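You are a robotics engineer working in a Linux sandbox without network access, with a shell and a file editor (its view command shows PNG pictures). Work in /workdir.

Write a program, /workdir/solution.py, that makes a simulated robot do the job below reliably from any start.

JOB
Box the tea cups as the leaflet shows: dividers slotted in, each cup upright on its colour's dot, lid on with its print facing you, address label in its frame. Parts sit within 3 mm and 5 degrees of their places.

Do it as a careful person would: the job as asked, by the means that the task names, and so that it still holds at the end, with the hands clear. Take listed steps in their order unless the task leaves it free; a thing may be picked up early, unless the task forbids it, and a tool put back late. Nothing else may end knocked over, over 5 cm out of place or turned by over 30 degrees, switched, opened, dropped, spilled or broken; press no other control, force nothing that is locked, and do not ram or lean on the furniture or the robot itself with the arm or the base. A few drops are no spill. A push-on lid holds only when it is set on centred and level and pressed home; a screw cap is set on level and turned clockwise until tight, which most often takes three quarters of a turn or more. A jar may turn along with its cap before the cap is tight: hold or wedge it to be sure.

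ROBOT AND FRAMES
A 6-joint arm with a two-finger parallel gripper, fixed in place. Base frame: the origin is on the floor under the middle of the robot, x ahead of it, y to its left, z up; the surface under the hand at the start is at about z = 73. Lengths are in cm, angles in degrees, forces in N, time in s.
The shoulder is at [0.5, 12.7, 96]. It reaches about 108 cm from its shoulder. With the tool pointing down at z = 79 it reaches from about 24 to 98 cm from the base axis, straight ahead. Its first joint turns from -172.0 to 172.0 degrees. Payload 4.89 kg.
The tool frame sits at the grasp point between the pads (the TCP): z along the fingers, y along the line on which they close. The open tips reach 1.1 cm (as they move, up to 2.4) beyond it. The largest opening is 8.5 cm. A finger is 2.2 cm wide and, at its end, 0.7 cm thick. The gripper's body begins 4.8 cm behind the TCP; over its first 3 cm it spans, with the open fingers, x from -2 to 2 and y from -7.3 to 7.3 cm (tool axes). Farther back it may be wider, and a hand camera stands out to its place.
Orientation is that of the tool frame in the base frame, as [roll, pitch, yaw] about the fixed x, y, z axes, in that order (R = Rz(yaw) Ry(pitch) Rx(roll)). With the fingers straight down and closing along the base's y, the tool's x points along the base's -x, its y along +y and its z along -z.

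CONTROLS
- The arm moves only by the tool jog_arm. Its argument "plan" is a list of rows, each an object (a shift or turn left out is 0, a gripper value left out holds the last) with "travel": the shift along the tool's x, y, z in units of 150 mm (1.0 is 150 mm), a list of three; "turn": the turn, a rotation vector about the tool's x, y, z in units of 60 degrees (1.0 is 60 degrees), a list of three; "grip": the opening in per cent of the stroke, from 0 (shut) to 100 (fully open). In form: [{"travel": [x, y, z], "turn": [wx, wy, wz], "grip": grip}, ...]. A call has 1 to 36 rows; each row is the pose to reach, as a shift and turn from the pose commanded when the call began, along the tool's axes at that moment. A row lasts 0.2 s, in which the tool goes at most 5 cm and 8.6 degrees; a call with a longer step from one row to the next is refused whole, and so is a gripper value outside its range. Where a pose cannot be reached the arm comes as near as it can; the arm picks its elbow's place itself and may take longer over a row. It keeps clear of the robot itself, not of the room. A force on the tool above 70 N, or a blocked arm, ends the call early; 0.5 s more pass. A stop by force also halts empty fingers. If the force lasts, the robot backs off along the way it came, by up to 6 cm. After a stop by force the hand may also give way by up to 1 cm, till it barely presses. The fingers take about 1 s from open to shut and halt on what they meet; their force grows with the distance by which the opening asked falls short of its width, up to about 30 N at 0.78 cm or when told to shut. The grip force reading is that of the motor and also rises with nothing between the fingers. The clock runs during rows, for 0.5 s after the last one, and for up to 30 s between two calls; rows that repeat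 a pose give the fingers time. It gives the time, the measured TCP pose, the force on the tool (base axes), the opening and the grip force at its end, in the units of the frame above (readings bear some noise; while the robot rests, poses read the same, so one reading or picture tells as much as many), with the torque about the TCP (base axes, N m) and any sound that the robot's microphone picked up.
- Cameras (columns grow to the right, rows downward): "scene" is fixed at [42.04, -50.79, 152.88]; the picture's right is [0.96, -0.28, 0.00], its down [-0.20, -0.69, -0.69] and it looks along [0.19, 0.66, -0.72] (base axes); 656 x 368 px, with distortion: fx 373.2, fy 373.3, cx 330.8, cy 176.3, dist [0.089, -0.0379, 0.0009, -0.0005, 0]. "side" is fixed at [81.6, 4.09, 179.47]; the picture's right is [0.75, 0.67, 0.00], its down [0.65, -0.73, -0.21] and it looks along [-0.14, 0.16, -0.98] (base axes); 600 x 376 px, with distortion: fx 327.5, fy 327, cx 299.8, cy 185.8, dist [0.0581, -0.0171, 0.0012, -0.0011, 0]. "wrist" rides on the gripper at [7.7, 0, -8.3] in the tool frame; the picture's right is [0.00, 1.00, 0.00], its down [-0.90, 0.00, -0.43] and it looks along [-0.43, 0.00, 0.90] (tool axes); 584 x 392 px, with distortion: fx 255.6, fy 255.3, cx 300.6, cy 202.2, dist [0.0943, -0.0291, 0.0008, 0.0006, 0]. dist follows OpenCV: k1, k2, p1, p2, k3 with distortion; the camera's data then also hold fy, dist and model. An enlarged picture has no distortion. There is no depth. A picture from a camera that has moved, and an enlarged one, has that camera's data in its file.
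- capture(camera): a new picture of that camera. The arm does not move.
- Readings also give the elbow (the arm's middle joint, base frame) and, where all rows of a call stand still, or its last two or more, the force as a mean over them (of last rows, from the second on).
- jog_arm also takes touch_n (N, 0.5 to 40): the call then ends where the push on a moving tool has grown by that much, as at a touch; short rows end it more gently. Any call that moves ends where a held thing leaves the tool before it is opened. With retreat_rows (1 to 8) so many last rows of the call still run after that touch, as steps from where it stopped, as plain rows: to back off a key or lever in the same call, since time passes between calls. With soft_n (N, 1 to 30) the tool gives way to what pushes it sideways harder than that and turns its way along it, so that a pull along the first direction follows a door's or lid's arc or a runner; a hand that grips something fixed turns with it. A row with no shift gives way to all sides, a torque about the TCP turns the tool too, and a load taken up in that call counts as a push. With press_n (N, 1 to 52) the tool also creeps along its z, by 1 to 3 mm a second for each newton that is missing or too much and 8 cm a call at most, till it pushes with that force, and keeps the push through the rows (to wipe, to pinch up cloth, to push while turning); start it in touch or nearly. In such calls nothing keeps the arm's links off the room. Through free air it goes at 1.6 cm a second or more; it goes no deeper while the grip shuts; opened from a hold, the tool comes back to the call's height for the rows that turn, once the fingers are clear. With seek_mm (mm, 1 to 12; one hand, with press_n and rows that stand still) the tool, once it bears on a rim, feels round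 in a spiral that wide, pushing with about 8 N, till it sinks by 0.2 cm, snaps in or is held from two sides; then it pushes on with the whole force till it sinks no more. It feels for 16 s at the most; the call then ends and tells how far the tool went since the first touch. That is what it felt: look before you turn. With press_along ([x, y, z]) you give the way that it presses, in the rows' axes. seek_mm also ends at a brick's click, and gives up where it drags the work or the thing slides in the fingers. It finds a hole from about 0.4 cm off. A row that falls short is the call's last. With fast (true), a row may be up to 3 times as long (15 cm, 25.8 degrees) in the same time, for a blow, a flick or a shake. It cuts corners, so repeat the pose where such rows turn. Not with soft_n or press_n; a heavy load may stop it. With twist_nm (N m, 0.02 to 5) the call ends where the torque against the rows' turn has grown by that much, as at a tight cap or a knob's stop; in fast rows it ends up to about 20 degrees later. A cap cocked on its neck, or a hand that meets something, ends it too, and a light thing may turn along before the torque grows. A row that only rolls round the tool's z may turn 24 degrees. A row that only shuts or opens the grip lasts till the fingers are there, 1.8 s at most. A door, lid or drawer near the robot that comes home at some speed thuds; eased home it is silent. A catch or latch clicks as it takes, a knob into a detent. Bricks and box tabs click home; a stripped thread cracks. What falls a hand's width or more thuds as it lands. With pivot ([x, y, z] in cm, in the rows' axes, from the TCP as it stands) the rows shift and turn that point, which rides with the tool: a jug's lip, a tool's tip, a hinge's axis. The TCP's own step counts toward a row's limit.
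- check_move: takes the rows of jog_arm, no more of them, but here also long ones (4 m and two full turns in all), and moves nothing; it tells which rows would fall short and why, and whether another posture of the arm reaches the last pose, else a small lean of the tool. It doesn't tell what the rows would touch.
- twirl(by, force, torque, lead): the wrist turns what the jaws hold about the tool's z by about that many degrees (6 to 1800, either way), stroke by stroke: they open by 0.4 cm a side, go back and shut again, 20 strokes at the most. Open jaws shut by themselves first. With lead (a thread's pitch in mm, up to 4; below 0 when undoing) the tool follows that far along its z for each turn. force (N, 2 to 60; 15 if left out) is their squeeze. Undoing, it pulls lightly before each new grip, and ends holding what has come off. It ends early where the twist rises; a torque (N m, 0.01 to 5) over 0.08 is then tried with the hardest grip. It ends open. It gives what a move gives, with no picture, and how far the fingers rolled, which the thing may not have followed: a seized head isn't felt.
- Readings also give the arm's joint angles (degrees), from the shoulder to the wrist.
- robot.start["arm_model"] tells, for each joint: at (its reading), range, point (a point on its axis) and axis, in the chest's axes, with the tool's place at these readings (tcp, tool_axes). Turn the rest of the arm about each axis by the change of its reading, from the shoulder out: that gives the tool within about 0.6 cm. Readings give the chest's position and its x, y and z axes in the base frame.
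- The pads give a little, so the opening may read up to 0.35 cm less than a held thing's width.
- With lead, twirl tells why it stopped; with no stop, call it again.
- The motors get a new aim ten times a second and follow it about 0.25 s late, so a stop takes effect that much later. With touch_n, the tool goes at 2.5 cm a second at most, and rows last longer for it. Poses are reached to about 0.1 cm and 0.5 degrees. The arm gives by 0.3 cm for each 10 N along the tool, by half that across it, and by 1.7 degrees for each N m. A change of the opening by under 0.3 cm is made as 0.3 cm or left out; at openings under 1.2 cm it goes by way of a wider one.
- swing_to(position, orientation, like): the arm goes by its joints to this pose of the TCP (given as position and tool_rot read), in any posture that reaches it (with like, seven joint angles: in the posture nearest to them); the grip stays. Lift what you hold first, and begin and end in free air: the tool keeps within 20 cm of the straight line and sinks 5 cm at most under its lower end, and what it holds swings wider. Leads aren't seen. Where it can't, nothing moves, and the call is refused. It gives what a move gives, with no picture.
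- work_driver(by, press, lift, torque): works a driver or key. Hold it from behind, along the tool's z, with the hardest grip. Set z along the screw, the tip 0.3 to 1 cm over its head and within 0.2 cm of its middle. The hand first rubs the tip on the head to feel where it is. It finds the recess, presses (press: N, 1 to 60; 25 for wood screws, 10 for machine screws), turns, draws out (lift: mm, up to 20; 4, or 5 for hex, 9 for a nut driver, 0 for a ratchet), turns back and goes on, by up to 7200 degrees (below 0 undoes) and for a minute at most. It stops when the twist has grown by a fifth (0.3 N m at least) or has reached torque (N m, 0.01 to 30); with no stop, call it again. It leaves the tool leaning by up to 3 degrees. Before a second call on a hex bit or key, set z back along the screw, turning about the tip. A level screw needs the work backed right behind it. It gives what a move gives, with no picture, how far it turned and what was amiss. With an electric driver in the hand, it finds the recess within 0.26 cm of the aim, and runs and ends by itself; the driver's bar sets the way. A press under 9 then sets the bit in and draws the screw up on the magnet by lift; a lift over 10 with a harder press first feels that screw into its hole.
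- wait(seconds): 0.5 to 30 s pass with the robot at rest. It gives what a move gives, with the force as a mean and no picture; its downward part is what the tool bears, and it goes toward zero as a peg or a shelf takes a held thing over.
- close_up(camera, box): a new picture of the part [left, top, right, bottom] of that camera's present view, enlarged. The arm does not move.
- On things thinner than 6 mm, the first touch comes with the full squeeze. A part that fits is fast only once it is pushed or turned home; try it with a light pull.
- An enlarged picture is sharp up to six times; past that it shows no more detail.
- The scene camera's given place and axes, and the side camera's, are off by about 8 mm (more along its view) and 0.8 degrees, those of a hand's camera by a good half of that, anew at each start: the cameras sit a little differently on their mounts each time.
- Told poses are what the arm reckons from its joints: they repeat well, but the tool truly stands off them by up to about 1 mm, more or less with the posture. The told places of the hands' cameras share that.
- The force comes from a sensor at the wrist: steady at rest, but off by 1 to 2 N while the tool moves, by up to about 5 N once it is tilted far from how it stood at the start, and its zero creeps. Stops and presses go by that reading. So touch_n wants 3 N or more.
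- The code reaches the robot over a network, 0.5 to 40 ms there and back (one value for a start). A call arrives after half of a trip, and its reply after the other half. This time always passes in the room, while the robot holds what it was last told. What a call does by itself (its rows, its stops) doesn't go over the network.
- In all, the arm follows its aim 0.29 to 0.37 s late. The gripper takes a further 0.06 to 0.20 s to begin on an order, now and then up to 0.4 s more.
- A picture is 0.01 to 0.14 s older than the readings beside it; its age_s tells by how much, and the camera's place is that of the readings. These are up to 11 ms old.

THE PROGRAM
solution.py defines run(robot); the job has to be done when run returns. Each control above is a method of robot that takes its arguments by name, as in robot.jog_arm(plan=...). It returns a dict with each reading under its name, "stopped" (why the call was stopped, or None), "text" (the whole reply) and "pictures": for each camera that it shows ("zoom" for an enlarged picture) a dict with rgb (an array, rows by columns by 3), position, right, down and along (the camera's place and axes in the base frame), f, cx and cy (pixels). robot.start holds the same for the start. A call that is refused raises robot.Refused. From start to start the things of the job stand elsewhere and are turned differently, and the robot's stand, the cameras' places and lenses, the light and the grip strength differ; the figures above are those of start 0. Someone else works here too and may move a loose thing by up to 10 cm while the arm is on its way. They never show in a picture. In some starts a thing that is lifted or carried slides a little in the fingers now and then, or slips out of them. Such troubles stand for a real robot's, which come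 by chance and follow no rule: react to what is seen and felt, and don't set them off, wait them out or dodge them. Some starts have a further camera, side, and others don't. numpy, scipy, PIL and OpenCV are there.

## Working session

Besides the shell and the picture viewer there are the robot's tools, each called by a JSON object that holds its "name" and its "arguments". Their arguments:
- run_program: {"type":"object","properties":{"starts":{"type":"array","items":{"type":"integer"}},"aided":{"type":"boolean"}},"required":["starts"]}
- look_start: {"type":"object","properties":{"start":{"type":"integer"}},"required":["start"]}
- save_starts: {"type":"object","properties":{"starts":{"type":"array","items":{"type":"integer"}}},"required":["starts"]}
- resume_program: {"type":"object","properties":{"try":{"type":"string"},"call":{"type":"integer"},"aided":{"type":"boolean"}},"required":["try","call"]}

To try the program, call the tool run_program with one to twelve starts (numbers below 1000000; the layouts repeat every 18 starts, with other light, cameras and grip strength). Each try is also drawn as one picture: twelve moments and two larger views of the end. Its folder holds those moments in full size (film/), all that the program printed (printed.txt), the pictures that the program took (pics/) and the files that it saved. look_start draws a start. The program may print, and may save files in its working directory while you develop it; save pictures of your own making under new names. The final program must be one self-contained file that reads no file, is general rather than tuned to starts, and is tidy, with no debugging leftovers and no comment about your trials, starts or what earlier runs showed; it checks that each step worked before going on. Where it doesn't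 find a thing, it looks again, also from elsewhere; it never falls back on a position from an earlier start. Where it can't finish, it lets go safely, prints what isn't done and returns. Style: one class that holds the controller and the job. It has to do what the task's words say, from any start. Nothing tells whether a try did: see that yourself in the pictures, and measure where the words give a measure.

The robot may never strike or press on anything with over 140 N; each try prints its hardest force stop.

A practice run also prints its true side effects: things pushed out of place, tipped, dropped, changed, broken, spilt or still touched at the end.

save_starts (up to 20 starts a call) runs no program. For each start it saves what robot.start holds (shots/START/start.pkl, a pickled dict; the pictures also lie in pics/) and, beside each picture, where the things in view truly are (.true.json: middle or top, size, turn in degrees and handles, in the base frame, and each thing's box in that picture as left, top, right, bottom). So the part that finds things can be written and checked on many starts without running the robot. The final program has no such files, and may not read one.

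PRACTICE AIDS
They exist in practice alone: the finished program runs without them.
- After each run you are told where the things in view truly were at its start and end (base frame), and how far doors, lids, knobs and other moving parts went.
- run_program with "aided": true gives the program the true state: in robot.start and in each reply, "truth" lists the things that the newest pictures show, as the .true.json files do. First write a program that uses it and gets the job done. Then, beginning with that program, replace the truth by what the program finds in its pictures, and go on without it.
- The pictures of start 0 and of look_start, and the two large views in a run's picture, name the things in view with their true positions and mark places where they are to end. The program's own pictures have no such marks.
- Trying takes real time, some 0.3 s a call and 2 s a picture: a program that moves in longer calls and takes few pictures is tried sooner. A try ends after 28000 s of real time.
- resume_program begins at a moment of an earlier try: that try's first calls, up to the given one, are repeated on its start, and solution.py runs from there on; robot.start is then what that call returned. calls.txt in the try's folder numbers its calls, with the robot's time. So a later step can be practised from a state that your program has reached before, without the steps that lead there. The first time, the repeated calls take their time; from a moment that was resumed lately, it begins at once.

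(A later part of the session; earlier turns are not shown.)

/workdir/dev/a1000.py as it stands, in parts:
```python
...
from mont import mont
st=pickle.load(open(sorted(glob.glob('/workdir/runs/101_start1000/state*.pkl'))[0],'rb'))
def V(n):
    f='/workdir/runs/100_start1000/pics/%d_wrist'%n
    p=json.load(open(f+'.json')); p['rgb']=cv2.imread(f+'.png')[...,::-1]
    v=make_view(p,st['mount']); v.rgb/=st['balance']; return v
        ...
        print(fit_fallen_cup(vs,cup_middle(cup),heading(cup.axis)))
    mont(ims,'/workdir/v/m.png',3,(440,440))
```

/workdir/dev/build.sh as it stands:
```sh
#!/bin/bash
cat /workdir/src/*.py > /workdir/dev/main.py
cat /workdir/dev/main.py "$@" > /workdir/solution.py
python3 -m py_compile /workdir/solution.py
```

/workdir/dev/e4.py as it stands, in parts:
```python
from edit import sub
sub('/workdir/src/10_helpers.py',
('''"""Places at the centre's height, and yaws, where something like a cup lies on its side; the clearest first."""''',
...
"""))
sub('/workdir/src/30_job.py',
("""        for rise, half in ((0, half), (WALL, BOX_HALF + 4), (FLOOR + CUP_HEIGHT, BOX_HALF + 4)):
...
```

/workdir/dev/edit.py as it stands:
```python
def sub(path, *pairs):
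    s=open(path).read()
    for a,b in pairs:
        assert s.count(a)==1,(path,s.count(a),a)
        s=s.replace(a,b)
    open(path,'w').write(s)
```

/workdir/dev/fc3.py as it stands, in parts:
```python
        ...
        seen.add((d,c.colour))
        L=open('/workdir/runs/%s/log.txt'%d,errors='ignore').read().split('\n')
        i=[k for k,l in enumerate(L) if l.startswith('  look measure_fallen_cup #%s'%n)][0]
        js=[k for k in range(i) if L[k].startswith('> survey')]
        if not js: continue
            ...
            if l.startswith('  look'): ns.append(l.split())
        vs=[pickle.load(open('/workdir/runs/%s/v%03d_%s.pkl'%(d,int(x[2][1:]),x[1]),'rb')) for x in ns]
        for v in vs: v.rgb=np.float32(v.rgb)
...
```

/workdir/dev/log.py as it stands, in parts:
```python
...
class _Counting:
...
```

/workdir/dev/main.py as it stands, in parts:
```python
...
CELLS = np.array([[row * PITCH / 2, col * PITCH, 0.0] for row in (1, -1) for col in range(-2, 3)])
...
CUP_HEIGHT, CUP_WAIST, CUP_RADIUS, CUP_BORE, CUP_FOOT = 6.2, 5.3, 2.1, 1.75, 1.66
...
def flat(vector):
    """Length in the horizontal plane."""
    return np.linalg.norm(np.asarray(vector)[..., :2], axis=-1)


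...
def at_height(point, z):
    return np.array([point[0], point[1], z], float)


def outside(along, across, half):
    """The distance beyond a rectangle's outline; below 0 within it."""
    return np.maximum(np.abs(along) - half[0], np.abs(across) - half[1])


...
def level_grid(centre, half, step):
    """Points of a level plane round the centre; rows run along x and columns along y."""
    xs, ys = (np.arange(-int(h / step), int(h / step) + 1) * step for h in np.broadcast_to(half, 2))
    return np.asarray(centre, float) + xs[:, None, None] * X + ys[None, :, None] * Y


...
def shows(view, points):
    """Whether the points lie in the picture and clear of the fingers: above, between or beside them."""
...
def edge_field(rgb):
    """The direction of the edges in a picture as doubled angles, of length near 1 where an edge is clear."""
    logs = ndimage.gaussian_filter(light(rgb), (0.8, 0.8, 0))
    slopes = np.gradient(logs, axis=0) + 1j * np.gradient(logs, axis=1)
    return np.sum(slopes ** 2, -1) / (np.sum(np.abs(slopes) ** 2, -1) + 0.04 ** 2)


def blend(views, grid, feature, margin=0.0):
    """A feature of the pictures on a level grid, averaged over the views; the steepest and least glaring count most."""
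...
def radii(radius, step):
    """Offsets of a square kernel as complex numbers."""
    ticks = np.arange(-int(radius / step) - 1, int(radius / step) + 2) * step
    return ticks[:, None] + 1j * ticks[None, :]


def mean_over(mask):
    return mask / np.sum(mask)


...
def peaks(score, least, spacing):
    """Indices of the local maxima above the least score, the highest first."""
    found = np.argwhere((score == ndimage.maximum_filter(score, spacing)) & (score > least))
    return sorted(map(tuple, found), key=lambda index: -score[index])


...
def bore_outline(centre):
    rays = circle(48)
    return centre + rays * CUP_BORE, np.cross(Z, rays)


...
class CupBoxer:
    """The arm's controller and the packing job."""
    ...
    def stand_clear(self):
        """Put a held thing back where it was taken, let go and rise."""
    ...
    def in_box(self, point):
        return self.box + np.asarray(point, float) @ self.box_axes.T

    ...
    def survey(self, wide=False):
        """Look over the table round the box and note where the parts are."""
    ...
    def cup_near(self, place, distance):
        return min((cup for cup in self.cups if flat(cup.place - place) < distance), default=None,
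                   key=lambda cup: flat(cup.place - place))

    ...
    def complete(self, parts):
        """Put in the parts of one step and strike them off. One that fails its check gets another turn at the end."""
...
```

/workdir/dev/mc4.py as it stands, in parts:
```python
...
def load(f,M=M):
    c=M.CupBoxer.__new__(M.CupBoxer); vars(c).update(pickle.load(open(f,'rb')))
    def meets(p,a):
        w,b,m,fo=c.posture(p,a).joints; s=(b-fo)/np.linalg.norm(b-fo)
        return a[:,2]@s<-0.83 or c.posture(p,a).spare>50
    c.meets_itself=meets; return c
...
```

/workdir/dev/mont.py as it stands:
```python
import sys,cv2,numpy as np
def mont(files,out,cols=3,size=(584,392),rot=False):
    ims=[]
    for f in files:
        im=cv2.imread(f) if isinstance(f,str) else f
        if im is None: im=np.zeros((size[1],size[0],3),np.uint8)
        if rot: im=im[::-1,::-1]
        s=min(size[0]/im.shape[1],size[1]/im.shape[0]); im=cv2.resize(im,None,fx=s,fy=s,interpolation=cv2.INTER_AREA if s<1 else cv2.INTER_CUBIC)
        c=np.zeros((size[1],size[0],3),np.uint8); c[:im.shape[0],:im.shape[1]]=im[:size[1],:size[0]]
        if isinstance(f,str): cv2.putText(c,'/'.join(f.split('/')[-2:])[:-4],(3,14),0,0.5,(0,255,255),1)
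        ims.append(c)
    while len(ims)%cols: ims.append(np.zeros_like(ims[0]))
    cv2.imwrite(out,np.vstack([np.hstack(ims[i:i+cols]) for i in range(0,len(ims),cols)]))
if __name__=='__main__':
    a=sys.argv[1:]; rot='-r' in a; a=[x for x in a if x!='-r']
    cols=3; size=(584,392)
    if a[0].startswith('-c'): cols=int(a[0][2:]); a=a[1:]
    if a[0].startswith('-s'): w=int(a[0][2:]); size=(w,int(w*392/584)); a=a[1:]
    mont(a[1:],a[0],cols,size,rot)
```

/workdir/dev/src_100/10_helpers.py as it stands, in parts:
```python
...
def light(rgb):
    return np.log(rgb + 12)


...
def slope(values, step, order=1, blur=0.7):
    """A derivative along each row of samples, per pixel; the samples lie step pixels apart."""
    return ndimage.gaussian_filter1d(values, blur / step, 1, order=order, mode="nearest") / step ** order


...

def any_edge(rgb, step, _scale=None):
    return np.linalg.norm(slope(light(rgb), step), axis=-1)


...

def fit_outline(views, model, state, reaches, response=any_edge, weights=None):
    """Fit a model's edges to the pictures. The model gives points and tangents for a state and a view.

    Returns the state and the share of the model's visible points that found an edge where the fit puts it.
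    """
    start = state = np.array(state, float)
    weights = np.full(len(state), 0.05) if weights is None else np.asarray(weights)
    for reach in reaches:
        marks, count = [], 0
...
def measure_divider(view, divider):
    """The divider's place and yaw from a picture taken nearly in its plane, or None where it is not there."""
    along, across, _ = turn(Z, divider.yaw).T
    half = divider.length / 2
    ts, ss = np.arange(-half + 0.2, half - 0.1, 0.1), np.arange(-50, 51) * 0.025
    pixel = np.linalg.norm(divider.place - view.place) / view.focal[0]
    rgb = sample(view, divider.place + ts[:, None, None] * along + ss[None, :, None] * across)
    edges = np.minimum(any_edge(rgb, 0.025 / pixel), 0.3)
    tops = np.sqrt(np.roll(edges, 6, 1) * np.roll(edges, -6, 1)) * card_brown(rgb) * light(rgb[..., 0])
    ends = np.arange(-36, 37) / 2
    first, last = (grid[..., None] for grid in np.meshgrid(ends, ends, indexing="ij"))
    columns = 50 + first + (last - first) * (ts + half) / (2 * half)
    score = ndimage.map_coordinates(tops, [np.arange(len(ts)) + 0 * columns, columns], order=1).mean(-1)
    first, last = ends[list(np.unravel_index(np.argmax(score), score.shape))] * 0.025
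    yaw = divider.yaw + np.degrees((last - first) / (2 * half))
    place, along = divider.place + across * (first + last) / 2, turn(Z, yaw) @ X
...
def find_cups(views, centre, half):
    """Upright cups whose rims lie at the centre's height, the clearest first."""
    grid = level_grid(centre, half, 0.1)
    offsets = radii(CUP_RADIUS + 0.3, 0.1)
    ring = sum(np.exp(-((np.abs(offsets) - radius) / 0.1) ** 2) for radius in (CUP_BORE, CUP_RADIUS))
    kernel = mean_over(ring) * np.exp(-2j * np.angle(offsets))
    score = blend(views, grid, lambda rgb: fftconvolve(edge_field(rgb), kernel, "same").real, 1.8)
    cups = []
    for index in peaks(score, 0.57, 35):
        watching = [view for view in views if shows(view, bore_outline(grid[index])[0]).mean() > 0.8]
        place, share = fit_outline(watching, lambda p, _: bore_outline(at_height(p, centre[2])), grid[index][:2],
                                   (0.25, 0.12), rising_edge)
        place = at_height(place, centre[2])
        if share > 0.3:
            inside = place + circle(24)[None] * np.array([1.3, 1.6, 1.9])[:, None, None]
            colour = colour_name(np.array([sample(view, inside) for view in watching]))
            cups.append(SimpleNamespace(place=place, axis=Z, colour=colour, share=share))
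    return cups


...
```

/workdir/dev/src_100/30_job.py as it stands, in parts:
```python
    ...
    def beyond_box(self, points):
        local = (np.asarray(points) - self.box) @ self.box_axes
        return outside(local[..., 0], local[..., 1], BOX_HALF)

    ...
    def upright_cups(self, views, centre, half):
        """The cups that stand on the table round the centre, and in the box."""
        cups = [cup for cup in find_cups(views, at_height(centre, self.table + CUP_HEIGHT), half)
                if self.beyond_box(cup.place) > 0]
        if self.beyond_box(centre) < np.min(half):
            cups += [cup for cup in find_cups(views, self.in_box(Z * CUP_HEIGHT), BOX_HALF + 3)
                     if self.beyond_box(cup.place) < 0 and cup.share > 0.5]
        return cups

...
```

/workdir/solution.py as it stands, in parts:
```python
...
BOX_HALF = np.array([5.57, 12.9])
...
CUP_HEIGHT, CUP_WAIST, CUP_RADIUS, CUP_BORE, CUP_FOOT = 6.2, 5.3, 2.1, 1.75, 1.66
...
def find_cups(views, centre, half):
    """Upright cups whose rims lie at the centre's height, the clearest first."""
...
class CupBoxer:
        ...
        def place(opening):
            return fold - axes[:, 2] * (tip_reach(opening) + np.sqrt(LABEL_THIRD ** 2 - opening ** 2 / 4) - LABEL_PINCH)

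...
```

```bash
cd /workdir && grep -n "any_edge" src/*.py && python3 - <<'E'
import sys; sys.path.insert(0,'dev')
from edit import sub
sub('src/10_helpers.py',
 ("""def any_edge(rgb, step, _scale=None):
    return np.linalg.norm(slope(light(rgb), step), axis=-1)
""",'''def any_edge(rgb, step, _scale):
    """An edge between any two colours, taken in linear light so that blur does not draw it to its darker side."""
    linear = rgb ** 2
    return np.linalg.norm(slope(linear, step), axis=-1) / (2 * linear.mean((1, 2))[:, None] + 290)
'''),
 ("def fit_outline(views, model, state, reaches, response=any_edge, weights=None):","def fit_outline(views, model, state, reaches, response, weights=None):"),
 ("    edges = np.minimum(any_edge(rgb, 0.025 / pixel), 0.3)","    edges = np.minimum(np.linalg.norm(slope(light(rgb), 0.025 / pixel), axis=-1), 0.3)"))
E
dev/build.sh && python3 dev/lint.py && python3 dev/a1000.py | tail -12 | grep namespace; sed -n 284,292p runs/100_start1000/calls.txt; sed -n 484,494p runs/100_start1000/calls.txt
cat > dev/c3.py <<'E'
def run(robot):
    st=pickle.load(open('/workdir/runs/101_start1000/state52.pkl','rb'))
    j=CupBoxer(_Counting(robot,491))
    for k in ('mount','balance','table','box','box_axes','box_yaw','dot_colours','leaflet','ground','racks'): setattr(j,k,st[k])
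    j.stand_clear(); j.survey()
    steps=j.steps()
    for row,off in ((steps[2],0),(steps[3],5)):
        row[:]=[p for k,p in enumerate(row) if not j.cup_near(j.in_box(CELLS[k+off]),2)]
        print([p.name for p in row]); j.complete(row)
    print('done')
E
dev/build.sh dev/log.py dev/util.py dev/c3.py
```

```text
src/10_helpers.py:221:def any_edge(rgb, step, _scale=None):
src/10_helpers.py:240:def fit_outline(views, model, state, reaches, response=any_edge, weights=None):
src/10_helpers.py:438:    edges = np.minimum(any_edge(rgb, 0.025 / pixel), 0.3)
src/10_helpers.py:536:                                    (0.8, 0.4, 0.2), any_edge, [0.05, 0.05, 0.3, 0.003, 0.02])
unused fn run
unread fields []
no doc __init__ 10
namespace(place=array([78.81178135, 49.106286  , 75.01450595]), axis=array([0.70966191, 0.70438204, 0.01503023]), colour='red')
namespace(place=array([78.81871665, 49.11585553, 74.96637624]), axis=array([0.71167193, 0.70236564, 0.01433804]), colour='red')
namespace(place=array([78.79997796, 49.12888895, 75.01785308]), axis=array([0.7069819 , 0.70693572, 0.02045701]), colour='red')
namespace(place=array([78.80819972, 49.11015112, 74.96860095]), axis=array([0.71021824, 0.7039195 , 0.00934768]), colour='red')
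284 626.2 s jog_arm
285 626.2 s capture
286 629.6 s jog_arm
287 629.6 s capture
288 631.7 s jog_arm
289 631.7 s capture
290 633.8 s jog_arm
291 633.9 s capture
292 636.9 s jog_arm
484 1080.3 s capture
485 1081.6 s jog_arm
486 1083.8 s jog_arm
487 1085.5 s jog_arm
488 1088.2 s jog_arm
489 1092.5 s jog_arm
490 1094.0 s jog_arm
491 1095.4 s jog_arm
492 1097.3 s jog_arm
493 1097.3 s capture
494 1101.5 s jog_arm
```

{"name": "resume_program", "arguments": {"try": "100_start1000", "call": 493}}

```text
start 1000: the program ran to its end; ended at 1259 s after 96 calls; force stops 0; side effects: none; picture: runs/102_start1000/film.png
truly, at the start (base frame, cm): long divider middle [65.0, 23.0, 75.5], turned -90.0 degrees; short divider middle [77.5, -7.0, 75.5], turned -90.0 degrees; short divider middle [82.0, -7.0, 75.5], turned -90.0 degrees; short divider middle [86.5, -7.0, 75.5], turned -90.0 degrees; short divider middle [91.0, -7.0, 75.5], turned -90.0 degrees; blue tea cup middle [75.0, 36.6, 76.1], turned 3.0 degrees; green tea cup middle [78.9, 51.7, 76.1], turned -76.0 degrees; yellow tea cup middle [89.8, 54.7, 76.1], turned -44.0 degrees; red tea cup middle [71.8, 43.2, 76.1], turned 30.0 degrees; white tea cup middle [93.4, 35.5, 76.1], turned -35.0 degrees; yellow tea cup middle [94.9, 28.7, 76.1], turned -84.0 degrees; red tea cup middle [70.1, 22.6, 76.1], turned 65.0 degrees; white tea cup middle [68.6, 52.4, 76.1], turned 38.0 degrees; blue tea cup middle [98.5, 48.9, 76.1], turned 117.0 degrees; green tea cup middle [59.4, 32.4, 76.1], turned 119.0 degrees; gift box lid middle [65.2, -8.3, 77.8], turned -93.0 degrees
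truly, at the end (base frame, cm): long divider middle [82.5, 17.0, 76.2], turned -90.0 degrees; short divider middle [82.5, 24.3, 76.2], turned 0.0 degrees; short divider middle [82.5, 19.4, 76.2], turned 0.0 degrees; short divider middle [82.6, 9.7, 76.2], turned 0.0 degrees; short divider middle [82.6, 14.5, 76.2], turned 0.0 degrees; blue tea cup middle [84.9, 12.2, 77.3], turned 2.0 degrees; green tea cup middle [80.1, 21.8, 77.3], turned -97.0 degrees; yellow tea cup middle [80.0, 17.1, 77.3], turned -44.0 degrees; red tea cup middle [80.1, 12.2, 77.3], turned 102.0 degrees; white tea cup middle [80.0, 7.3, 77.3], turned -35.0 degrees; yellow tea cup middle [85.0, 26.8, 77.3], turned -84.0 degrees; red tea cup middle [84.9, 22.0, 77.3], turned 65.0 degrees; white tea cup middle [84.9, 17.1, 77.3], turned 38.0 degrees; blue tea cup middle [80.1, 26.8, 77.3], turned 121.0 degrees; green tea cup middle [85.0, 7.3, 77.3], turned 119.0 degrees; gift box lid middle [65.2, -8.3, 77.8], turned -93.0 degrees
[]
['cup 7 (red)']
done
```

```bash
cd /workdir && cp dev/solution_100.py solution.py && python3 - <<'E'
import glob,json,cv2,numpy as np,sys
fs=sorted(glob.glob('runs/100_start1000/pics/*_wrist.png'))
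for f in fs[:78]:
    j=json.load(open(f[:-4]+'.json')); print(f[-13:-10],np.int32(np.round(j['position'])).tolist(),end=' | ')
E
```

```text
000 [36, 43, 112] | 002 [73, 15, 111] | 005 [81, 14, 102] | 007 [83, 17, 107] | 009 [83, 2, 101] | 012 [79, 17, 99] | 014 [81, 19, 102] | 016 [83, 16, 107] | 019 [83, 32, 101] | 021 [80, 2, 104] | 024 [77, 32, 104] | 027 [62, -13, 116] | 029 [62, 7, 116] | 031 [62, 27, 116] | 034 [62, 47, 116] | 036 [74, 47, 111] | 039 [79, 27, 114] | 041 [81, 7, 115] | 043 [80, -13, 115] | 046 [65, 15, 100] | 068 [87, -1, 94] | 089 [91, -1, 94] | 136 [82, -1, 94] | 157 [78, -1, 94] | 202 [54, 38, 97] | 204 [54, 38, 92] | 215 [80, 13, 94] | 217 [70, 42, 97] | 219 [70, 42, 92] | 230 [80, 18, 94] | 232 [63, 58, 97] | 234 [63, 58, 92] | 245 [80, 22, 93] | 248 [65, 28, 97] | 250 [65, 28, 92] | 259 [80, 27, 93] | 262 [88, 35, 95] | 264 [88, 35, 91] | 273 [80, 43, 97] | 276 [80, 43, 92] | 285 [80, 32, 94] | 287 [87, 29, 95] | 289 [87, 29, 91] | 299 [81, 43, 97] | 301 [81, 43, 92] | 312 [75, 13, 94] | 314 [67, 49, 97] | 316 [67, 49, 92] | 326 [72, 12, 94] | 328 [62, -13, 116] | 330 [62, 7, 116] | 332 [62, 27, 116] | 334 [62, 47, 116] | 336 [74, 47, 111] | 338 [79, 27, 114] | 340 [81, 7, 115] | 342 [80, -13, 115] | 345 [82, 47, 93] | 347 [83, 47, 89] | 356 [78, 47, 97] | 358 [78, 47, 92] | 369 [75, 22, 94] | 371 [76, 45, 97] | 373 [76, 45, 92] | 384 [75, 16, 94] | 386 [90, 41, 90] | 388 [90, 42, 86] | 397 [80, 46, 97] | 399 [80, 46, 92] | 409 [72, 27, 94] | 411 [62, -13, 115] | 413 [62, 7, 115] | 415 [62, 27, 115] | 417 [62, 47, 116] | 419 [74, 47, 111] | 421 [79, 27, 114] | 423 [81, 7, 115] | 425 [80, -13, 115] | 
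```

```bash
cd /workdir && dev/build.sh && cat > dev/b1000.py <<'E'
from a1000 import *
ims=[]
for n in (399,409,415,421,471,532,534,543):
    im=cv2.imread('/workdir/runs/100_start1000/pics/%d_wrist.png'%n); cv2.putText(im,str(n),(3,14),0,0.5,(0,255,255),1); ims.append(im)
mont(ims,'/workdir/v/m.png',4,(400,268))
box=st['box']
for name,ns in (('409',[409]),('narrow',[411,413,415,417,419,421,423,425]),('wide',[438,440,442,444,446,448,450,452,454,456,458,460,462,464,467]),('471',[471]),('narrow2',[515,517,519,521,523,525,527,529]),('534',[534]),('543',[543])):
    cs=find_cups([V(n) for n in ns],box+Z*CUP_HEIGHT,BOX_HALF+3)
    print(name,len(cs),[(c.colour,c.place[:2].round(2).tolist(),round(c.share,2)) for c in cs if c.place[1]>24])
print(box+CELLS[9]@st['box_axes'].T)
E
cd dev && python3 b1000.py; cp solution_100.py ../solution.py
```

```text
409 4 [('yellow', [85.0, 26.87], np.float64(1.0)), ('blue', [79.94, 26.58], np.float64(0.98))]
narrow 9 [('yellow', [85.03, 26.84], np.float64(0.76)), ('blue', [79.99, 26.55], np.float64(0.49))]
wide 9 [('yellow', [85.07, 26.9], np.float64(0.61)), ('blue', [80.02, 26.6], np.float64(0.48))]
471 4 [('yellow', [85.04, 26.9], np.float64(1.0)), ('blue', [79.98, 26.6], np.float64(0.96))]
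narrow2 9 [('yellow', [85.03, 26.82], np.float64(0.71)), ('blue', [80.0, 26.54], np.float64(0.54))]
534 5 [('blue', [79.9, 26.59], np.float64(0.88))]
543 5 [('yellow', [84.99, 26.89], np.float64(0.9)), ('blue', [80.13, 26.82], np.float64(0.9))]
[80.12094337 26.81557779 74.26374963]
```

View /workdir/v/m.png

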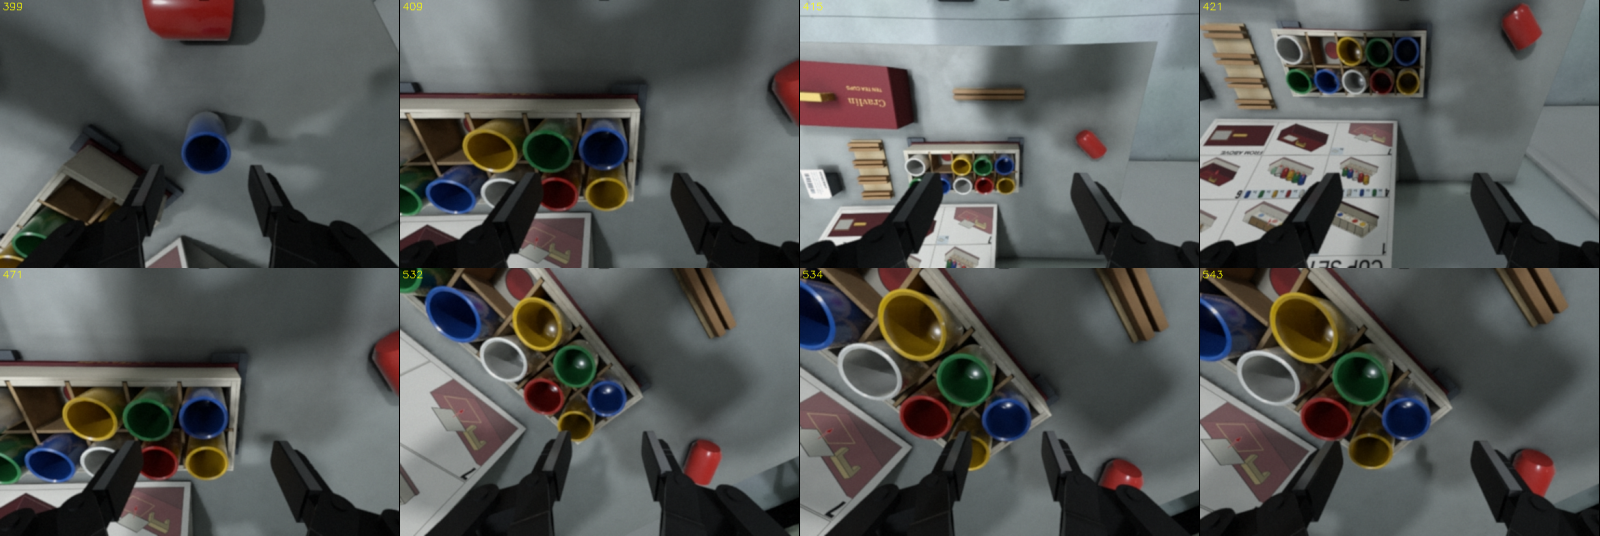

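```bash
cd /workdir && cat > dev/fc4.py <<'E'
import sys
from fc_data import *
import main as M
def r0(rgb,step,_s): return slope(np.sqrt(rgb.max(-1)), step) / 4
def r1(rgb,step,_s):
    l=rgb.max(-1); return slope(l,step)/(l.mean(1,keepdims=True)+12)
def r2(rgb,step,_s):
    l=rgb.max(-1)**2; return slope(l,step)/(2*l.mean(1,keepdims=True)+290)
def r3(rgb,step,_s):
    l=rgb.max(-1)**2; return slope(l,step)/(l.mean(1,keepdims=True)+145)
RS=(r0,r1,r2,r3)
def surveys(pat):
    for f in sorted(glob.glob('/workdir/runs/%s/log.txt'%pat)):
        d=os.path.dirname(f); L=open(f,errors='ignore').read().split('\n')
        sts=glob.glob(d+'/state*.pkl')
        if not sts: continue
        st=pickle.load(open(sts[0],'rb'))
        js=[k for k,l in enumerate(L) if l.startswith('> survey')]
        for j in js[:3]:
            ns=[]
            for l in L[j+1:]:
                if l.startswith('> '): break
                if l.startswith('  look'): ns.append(l.split())
            vs=[pickle.load(open('%s/v%03d_%s.pkl'%(d,int(x[2][1:]),x[1]),'rb')) for x in ns]
            for v in vs: v.rgb=np.float32(v.rgb)
            yield d.split('/')[-1]+ns[0][2],st,vs
def cands(views,centre,half):
    grid = level_grid(centre, half, 0.1)
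    offsets = radii(CUP_RADIUS + 0.3, 0.1)
    ring = sum(np.exp(-((np.abs(offsets) - radius) / 0.1) ** 2) for radius in (CUP_BORE, CUP_RADIUS))
    kernel = mean_over(ring) * np.exp(-2j * np.angle(offsets))
    score = blend(views, grid, lambda rgb: fftconvolve(edge_field(rgb), kernel, "same").real, 1.8)
    for index in peaks(score, 0.5, 35):
        watching = [view for view in views if shows(view, bore_outline(grid[index])[0]).mean() > 0.8]
        F=[fit_outline(watching, lambda p, _: bore_outline(at_height(p, centre[2])), grid[index][:2],(0.25, 0.12), r) for r in RS]
        yield grid[index],score[index],[f[1] for f in F],[f[0] for f in F]
out=[]
for pat in sys.argv[2:]:
  for name,st,vs in surveys(pat):
    box=st['box']
    for p,sc,sh,ps in cands(vs,box+Z*CUP_HEIGHT,BOX_HALF+3):
        loc=p-box
        if outside(loc[0],loc[1],BOX_HALF)<0: out.append((name,'box',flat(CELLS-loc).min(),sc,sh))
    for p,sc,sh,ps in cands(vs,at_height(box-2*X,st['table']+CUP_HEIGHT),np.array([31,46])):
        loc=p-box
        if outside(loc[0],loc[1],BOX_HALF)>0: out.append((name,'table',loc[:2].round(1),sc,sh))
pickle.dump(out,open(sys.argv[1],'wb'))
E
cd dev && time (python3 fc4.py /tmp/a.pkl '095*' '098*' & python3 fc4.py /tmp/b.pkl '096*' '099*'; wait) && python3 - <<'E'
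import pickle,numpy as np
o=pickle.load(open('/tmp/a.pkl','rb'))+pickle.load(open('/tmp/b.pkl','rb'))
for kind in ('box','table'):
    x=[e for e in o if e[1]==kind]; sc=np.array([e[3] for e in x]); sh=np.array([e[4] for e in x])
    print(kind,len(x),'score hist',np.histogram(sc,np.arange(0.5,1.01,0.05))[0])
    for k in range(4): print('  r%d'%k,np.histogram(sh[sc>0.57,k],np.arange(0,1.01,0.1))[0])
    for e in sorted([e for e in x if e[3]>0.55],key=lambda e:e[4][0])[:14]: print('   ',e[0],np.round(e[2],2),round(e[3],2),np.round(e[4],2))
E
```

```text
box 126 score hist [ 0  0  0  0  3 18 54 50  1  0]
  r0 [ 0  0  0  0  0  7 10  3 29 77]
  r1 [ 0  0  0  0  0  0  3 10 41 72]
  r2 [ 0  0  0  0  0  2 12 44 56 12]
  r3 [ 0  0  0  0  0  2 12 44 56 12]
    096_start253#288 0.05 0.79 [0.5  0.65 0.77 0.77]
    095_start240#243 0.15 0.86 [0.53 0.7  0.92 0.92]
    095_start240#243 0.05 0.74 [0.55 0.7  0.88 0.88]
    096_start253#288 0.15 0.77 [0.56 0.68 0.83 0.83]
    095_start240#243 0.05 0.85 [0.56 0.74 0.88 0.88]
    099_start270#143 0.11 0.78 [0.57 0.89 0.76 0.76]
    096_start253#288 0.05 0.83 [0.58 0.77 0.9  0.9 ]
    095_start240#243 0.05 0.83 [0.6  0.95 0.8  0.8 ]
    096_start253#288 0.11 0.81 [0.6  0.78 0.78 0.78]
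    096_start253#288 0.05 0.88 [0.61 0.74 0.82 0.82]
    096_start253#288 0.15 0.84 [0.62 0.76 0.8  0.8 ]
    095_start240#243 0.05 0.81 [0.62 0.74 0.8  0.8 ]
    095_start240#243 0.11 0.77 [0.63 0.82 0.9  0.9 ]
    096_start253#288 0.05 0.74 [0.63 0.72 0.82 0.81]
table 693 score hist [  0   0   0   0   4  18 165 362 144   0]
  r0 [  0   0   0   0   1  11  27  57 190 407]
  r1 [  0   0   0   0   0   0   8  51 267 367]
  r2 [  0   0   0   0   2  62 154 210 167  98]
  r3 [  0   0   0   0   2  62 151 211 169  98]
    096_start242#22 [-21.9   7.8] 0.9 [0.47 0.9  0.89 0.89]
    095_start240#22 [21.3 25. ] 0.75 [0.52 0.64 0.96 0.96]
    095_start240#243 [21.2 25.1] 0.74 [0.54 0.62 0.93 0.93]
    095_start240#22 [ 3.4 27.9] 0.86 [0.54 0.8  0.93 0.93]
    099_start270#22 [-10.8  -3.2] 0.87 [0.55 0.89 0.91 0.91]
    095_start240#22 [-10.7  -1.3] 0.86 [0.56 0.82 0.89 0.89]
    096_start242#22 [-10.3   4.4] 0.81 [0.57 0.78 0.79 0.79]
    099_start270#143 [-12.6   3.3] 0.86 [0.57 0.73 0.61 0.61]
    095_start240#22 [13.8 30.6] 0.83 [0.58 0.87 0.93 0.93]
    095_start240#22 [12. 22.] 0.76 [0.59 0.82 0.87 0.87]
    095_start240#22 [-14.1  25.4] 0.86 [0.59 0.94 0.96 0.97]
    098_start261#22 [-2.5 28.4] 0.84 [0.6  0.83 0.69 0.7 ]
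    098_start261#22 [22.  30.1] 0.83 [0.6  0.84 0.94 0.94]
    096_start242#22 [-2.1 26.8] 0.82 [0.6  0.85 0.73 0.75]
real	2m44.302s
user	4m42.883s
sys	0m23.019s
```

```bash
cd /workdir && cat > dev/fc5.py <<'E'
import sys
from fc_data import *
import main as M
def r0(rgb,step,_s): return slope(np.sqrt(rgb.max(-1)), step) / 4
def r1(rgb,step,_s):
    l=rgb.max(-1); return slope(l,step)/(l.mean(1,keepdims=True)+12)
out=[]
for pat in sys.argv[2:]:
  for d in sorted(glob.glob('/workdir/runs/'+pat)):
    sts=glob.glob(d+'/state*.pkl')
    if not sts: continue
    st=pickle.load(open(sts[0],'rb')); box=st['box']
    for f in sorted(glob.glob(d+'/v*_take_cup.pkl')+glob.glob(d+'/v*_cup_is_home.pkl')):
        v=pickle.load(open(f,'rb')); v.rgb=np.float32(v.rgb); near=v.tool[0]
        for kind,centre,half in (('table',at_height(near,st['table']+CUP_HEIGHT),13),('box',box+Z*CUP_HEIGHT,BOX_HALF+3)):
            if kind=='box' and outside(*(near-box)[:2],BOX_HALF)>13: continue
            grid = level_grid(centre, half, 0.1)
            offsets = radii(CUP_RADIUS + 0.3, 0.1)
            ring = sum(np.exp(-((np.abs(offsets) - radius) / 0.1) ** 2) for radius in (CUP_BORE, CUP_RADIUS))
            kernel = mean_over(ring) * np.exp(-2j * np.angle(offsets))
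            score = blend([v], grid, lambda rgb: fftconvolve(edge_field(rgb), kernel, "same").real, 1.8)
            for index in peaks(score, 0.57, 35):
                p=grid[index]; loc=p-box
                if (outside(loc[0],loc[1],BOX_HALF)<0)!=(kind=='box'): continue
                w=[v] if shows(v, bore_outline(p)[0]).mean() > 0.8 else []
                if not w: continue
                F=[fit_outline(w, lambda q, _: bore_outline(at_height(q, centre[2])), p[:2],(0.25, 0.12), r) for r in (r0,r1)]
                out.append((f[14:],kind,flat(p-near),flat(CELLS-loc).min(),score[index],F[0][1],F[1][1],np.linalg.norm(F[0][0]-F[1][0])))
pickle.dump(out,open(sys.argv[1],'wb'))
E
cd dev && time (python3 fc5.py /tmp/a.pkl '095*' '098*' & python3 fc5.py /tmp/b.pkl '096*' '099*'; wait) && python3 - <<'E'
import pickle,numpy as np
o=pickle.load(open('/tmp/a.pkl','rb'))+pickle.load(open('/tmp/b.pkl','rb'))
for kind in ('box','table'):
  for nm,sel in (('near',lambda e:e[2]<2.4),('far',lambda e:e[2]>=2.4)):
    x=[e for e in o if e[1]==kind and sel(e)]; a=np.array([e[2:] for e in x])
    print(kind,nm,len(x),'r0',np.histogram(a[:,3],np.arange(0,1.01,0.1))[0],'r1',np.histogram(a[:,4],np.arange(0,1.01,0.1))[0],'dpos',np.percentile(a[:,5],[50,95,99,100]).round(3))
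    th=0.5 if kind=='box' else 0.3
    for e in [e for e in x if (e[5]>th)!=(e[6]>th) or (kind=='box' and e[3]>0.5)][:12]: print('    ',e[0],np.round(e[2:],2))
E
```

```text
box near 481 r0 [  0   0   0   0   1   0   8  46 162 264] r1 [  0   0   0   1   0   4  30 102 172 172] dpos [0.01  0.019 0.029 0.349]
     095_start236/v227_cup_is_home.pkl [0.46 0.53 0.73 0.96 0.92 0.01]
     098_start254/v213_cup_is_home.pkl [0.45 0.53 0.73 0.94 0.35 0.34]
     096_start245/v229_cup_is_home.pkl [0.49 0.54 0.73 0.48 0.73 0.35]
box far 1501 r0 [   0    2   36   19   17   14   40   79  153 1141] r1 [   1    5   32   28   11   27   84  130  178 1005] dpos [0.009 0.03  0.101 0.529]
     095_start232/v147_cup_is_home.pkl [9.05 1.32 0.6  0.44 0.4  0.02]
     095_start232/v160_cup_is_home.pkl [9.19 1.52 0.58 0.4  0.42 0.  ]
     095_start233/v268_cup_is_home.pkl [7.03 0.21 0.77 0.55 0.47 0.02]
     095_start234/v153_cup_is_home.pkl [9.07 1.4  0.58 0.42 0.42 0.03]
     095_start234/v167_cup_is_home.pkl [8.97 1.38 0.59 0.5  0.4  0.01]
     095_start236/v266_cup_is_home.pkl [6.56 0.56 0.61 0.92 0.92 0.02]
     095_start241/v226_cup_is_home.pkl [8.9  1.24 0.58 0.33 0.4  0.34]
     098_start257/v218_cup_is_home.pkl [6.69 0.72 0.58 0.16 0.11 0.09]
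     098_start261/v162_cup_is_home.pkl [8.88 1.45 0.57 0.44 0.42 0.  ]
     098_start261/v229_cup_is_home.pkl [6.71 0.63 0.62 0.46 0.54 0.08]
     098_start263/v241_cup_is_home.pkl [6.46 0.65 0.6  0.77 0.79 0.07]
     098_start264/v251_cup_is_home.pkl [6.97 0.11 0.7  0.69 0.46 0.05]
table near 1137 r0 [  0   0   0   1   8  64 155 228 248 433] r1 [  0   0   0   1  41 358 351 191 119  76] dpos [0.022 0.056 0.079 0.113]
table far 739 r0 [  3   0   0   1   3  93 181 147 123 188] r1 [  3   0   0   3  31 270 228  96  46  62] dpos [0.014 0.052 0.096 0.184]
real	1m30.602s
user	2m35.412s
sys	0m13.159s
```

```bash
cd /workdir && python3 - <<'E'
import pickle,numpy as np
o=pickle.load(open('/tmp/a.pkl','rb'))+pickle.load(open('/tmp/b.pkl','rb'))
bins=np.arange(0.5,2.01,0.1); print(bins.round(1))
for kind in ('box','table'):
  for nm,sel in (('near',lambda e:e[2]<2.4),('far ok',lambda e:e[2]>=2.4 and (kind=='table' or e[3]<0.7)),('far off',lambda e:e[2]>=2.4 and kind=='box' and e[3]>=0.7)):
    x=[e for e in o if e[1]==kind and sel(e)]
    if not x: continue
    a=np.array([e[2:] for e in x]); s=a[:,2]+a[:,3]
    print(kind,nm,len(x),np.histogram(s,bins)[0],np.sort(s)[[0,1,2,3,-3,-2,-1]].round(2))
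    if kind=='table':
        for k in np.argsort(s)[:5]: print('    ',x[k][0],a[k].round(2))
E
```

```text
[0.5 0.6 0.7 0.8 0.9 1.  1.1 1.2 1.3 1.4 1.5 1.6 1.7 1.8 1.9 2. ]
box near 481 [  0   0   0   0   0   0   0   1   2  16  63 181 154  63   1] [1.21 1.36 1.39 1.41 1.89 1.89 1.91]
box far ok 1485 [  0   0   4  28  17  10   3   3  22  41  88 144 211 750 164] [0.78 0.79 0.79 0.8  1.94 1.94 1.94]
box far off 16 [0 0 3 2 6 5 0 0 0 0 0 0 0 0 0] [0.74 0.74 0.78 0.81 1.02 1.04 1.09]
table near 1137 [  0   0   0   0   0   0   1   9  15  94 181 215 235 309  78] [1.19 1.22 1.24 1.25 1.94 1.94 1.95]
     098_start264/v123_take_cup.pkl [ 0.14 25.57  0.79  0.4   0.38  0.03]
     098_start264/v192_take_cup.pkl [1.400e-01 2.856e+01 7.800e-01 4.400e-01 4.400e-01 1.000e-02]
     096_start246/v197_take_cup.pkl [1.000e-01 2.854e+01 7.400e-01 5.000e-01 4.800e-01 2.000e-02]
     095_start231/v238_take_cup.pkl [ 0.22 17.55  0.84  0.42  0.42  0.02]
     096_start246/v128_take_cup.pkl [ 0.1  25.51  0.78  0.48  0.44  0.03]
table far ok 739 [  0   2   1   0   0   0   5  12  39 131 150 143  99 119  38] [0.6  0.65 0.72 1.14 1.94 1.96 1.96]
     096_start245/v137_take_cup.pkl [ 5.24 15.25  0.6   0.    0.    0.  ]
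     098_start265/v338_cup_is_home.pkl [9.81 9.79 0.59 0.06 0.06 0.  ]
     096_start247/v431_cup_is_home.pkl [9.73 9.74 0.63 0.08 0.08 0.01]
     095_start235/v138_take_cup.pkl [1.150e+01 3.024e+01 6.000e-01 5.400e-01 5.400e-01 2.000e-02]
     095_start235/v231_take_cup.pkl [6.830e+00 2.342e+01 7.900e-01 3.800e-01 3.800e-01 1.000e-02]
```

```bash
cd /workdir && grep -n "\.share" src/*.py && python3 - <<'E'
import sys; sys.path.insert(0,'dev')
from edit import sub
sub('src/10_helpers.py',
 ("        if share > 0.3:\n            inside","        if score[index] + share > 1.1:\n            inside"),
 ("axis=Z, colour=colour, share=share))","axis=Z, colour=colour))"))
sub('src/30_job.py',
 ("if self.beyond_box(cup.place) < 0 and cup.share > 0.5]","if self.beyond_box(cup.place) < 0]"))
E
dev/build.sh && python3 dev/lint.py && cd dev && cat > b1000.py <<'E'
from fc4h import *
from a1000 import V,st
box=st['box']
for name,ns in (('first',[27,29,31,34,36,39,41,43]),('second',[328,330,332,334,336,338,340,342]),('narrow',[411,413,415,417,419,421,423,425]),('wide',[438,440,442,444,446,448,450,452,454,456,458,460,462,464,467])):
    vs=[V(n) for n in ns]
    print(name,'box',[round(sc+sh[0],2).item() for p,sc,sh,_ in cands(vs,box+Z*CUP_HEIGHT,BOX_HALF+3) if outside(*(p-box)[:2],BOX_HALF)<0],
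      'table',[round(sc+sh[0],2).item() for p,sc,sh,_ in cands(vs,at_height(box,st['table']+CUP_HEIGHT),np.array([31,46])) if outside(*(p-box)[:2],BOX_HALF)>0], len(find_cups(vs,box+Z*CUP_HEIGHT,BOX_HALF+3)))
E
sed '/^out=\[\]/,$d' fc4.py > fc4h.py && python3 b1000.py; cd .. && grep -n -A9 "def upright_cups" solution.py
```

```text
src/10_helpers.py:653:    return label if label.share > 0.7 and colour_name(sample(view, margin[None])) == "white" else None
src/30_job.py:138:                     if self.beyond_box(cup.place) < 0 and cup.share > 0.5]
src/30_job.py:389:        frame = frame if frame.share > 0.4 else self.frame()
unused fn run
unread fields []
no doc __init__ 10
1197:    def upright_cups(self, views, centre, half):
1198-        """The cups that stand on the table round the centre, and in the box."""
1199-        cups = [cup for cup in find_cups(views, at_height(centre, self.table + CUP_HEIGHT), half)
1200-                if self.beyond_box(cup.place) > 0]
1201-        if self.beyond_box(centre) < np.min(half):
1202-            cups += [cup for cup in find_cups(views, self.in_box(Z * CUP_HEIGHT), BOX_HALF + 3)
1203-                     if self.beyond_box(cup.place) < 0]
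1204-        return cups
1205-
1206-    def missing_cups(self):Traceback (most recent call last):
  File "/workdir/dev/b1000.py", line 5, in <module>
    vs=[V(n) for n in ns]
        ~^^^
  File "/workdir/dev/a1000.py", line 9, in V
    p=json.load(open(f+'.json')); p['rgb']=cv2.imread(f+'.png')[...,::-1]
                ~~~~^^^^^^^^^^^
FileNotFoundError: [Errno 2] No such file or directory: '/workdir/runs/100_start1000/pics/27_wrist.json'
```

```bash
cd /workdir && dev/build.sh && python3 dev/lint.py; wc -l solution.py; ls | head -30; ls dev | head -80
```

```text
unused fn run
unread fields []
no doc __init__ 10
1597 solution.py
__pycache__
dev
pics
runs
shots
solution.py
src
start0
v
a1000.py
a229.py
a248.py
b1000.py
b229.py
b248.py
ba.py
base.py
build.sh
c1.py
c2.py
c229.py
c3.py
cam.py
collect.py
common.py
d1.py
d229.py
data.py
dv.py
e1.py
e2.py
e3.py
e4.py
e5.py
edit.py
ends.py
ev.py
ev2.py
fc1.py
fc2.py
fc3.py
fc4.py
fc4h.py
fc5.py
fc_data.py
fix0.npy
fp.py
full.py
g1.py
h1.py
h2.py
h3.py
h4.py
h5.py
h6.py
hooks.py
l1.py
l10.py
l11.py
l12.py
l2.py
l3.py
l4.py
l5.py
l6.py
l7.py
l8.py
l9.py
lid.py
lint.py
log.py
ls.py
m2.py
m3.py
m4.py
m5.py
m6.py
main.py
main_old.py
mc.py
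mc2.py
mc3.py
mc4.py
meas.py
mont.py
pins.py
pk.py
sh.py
si.py
```

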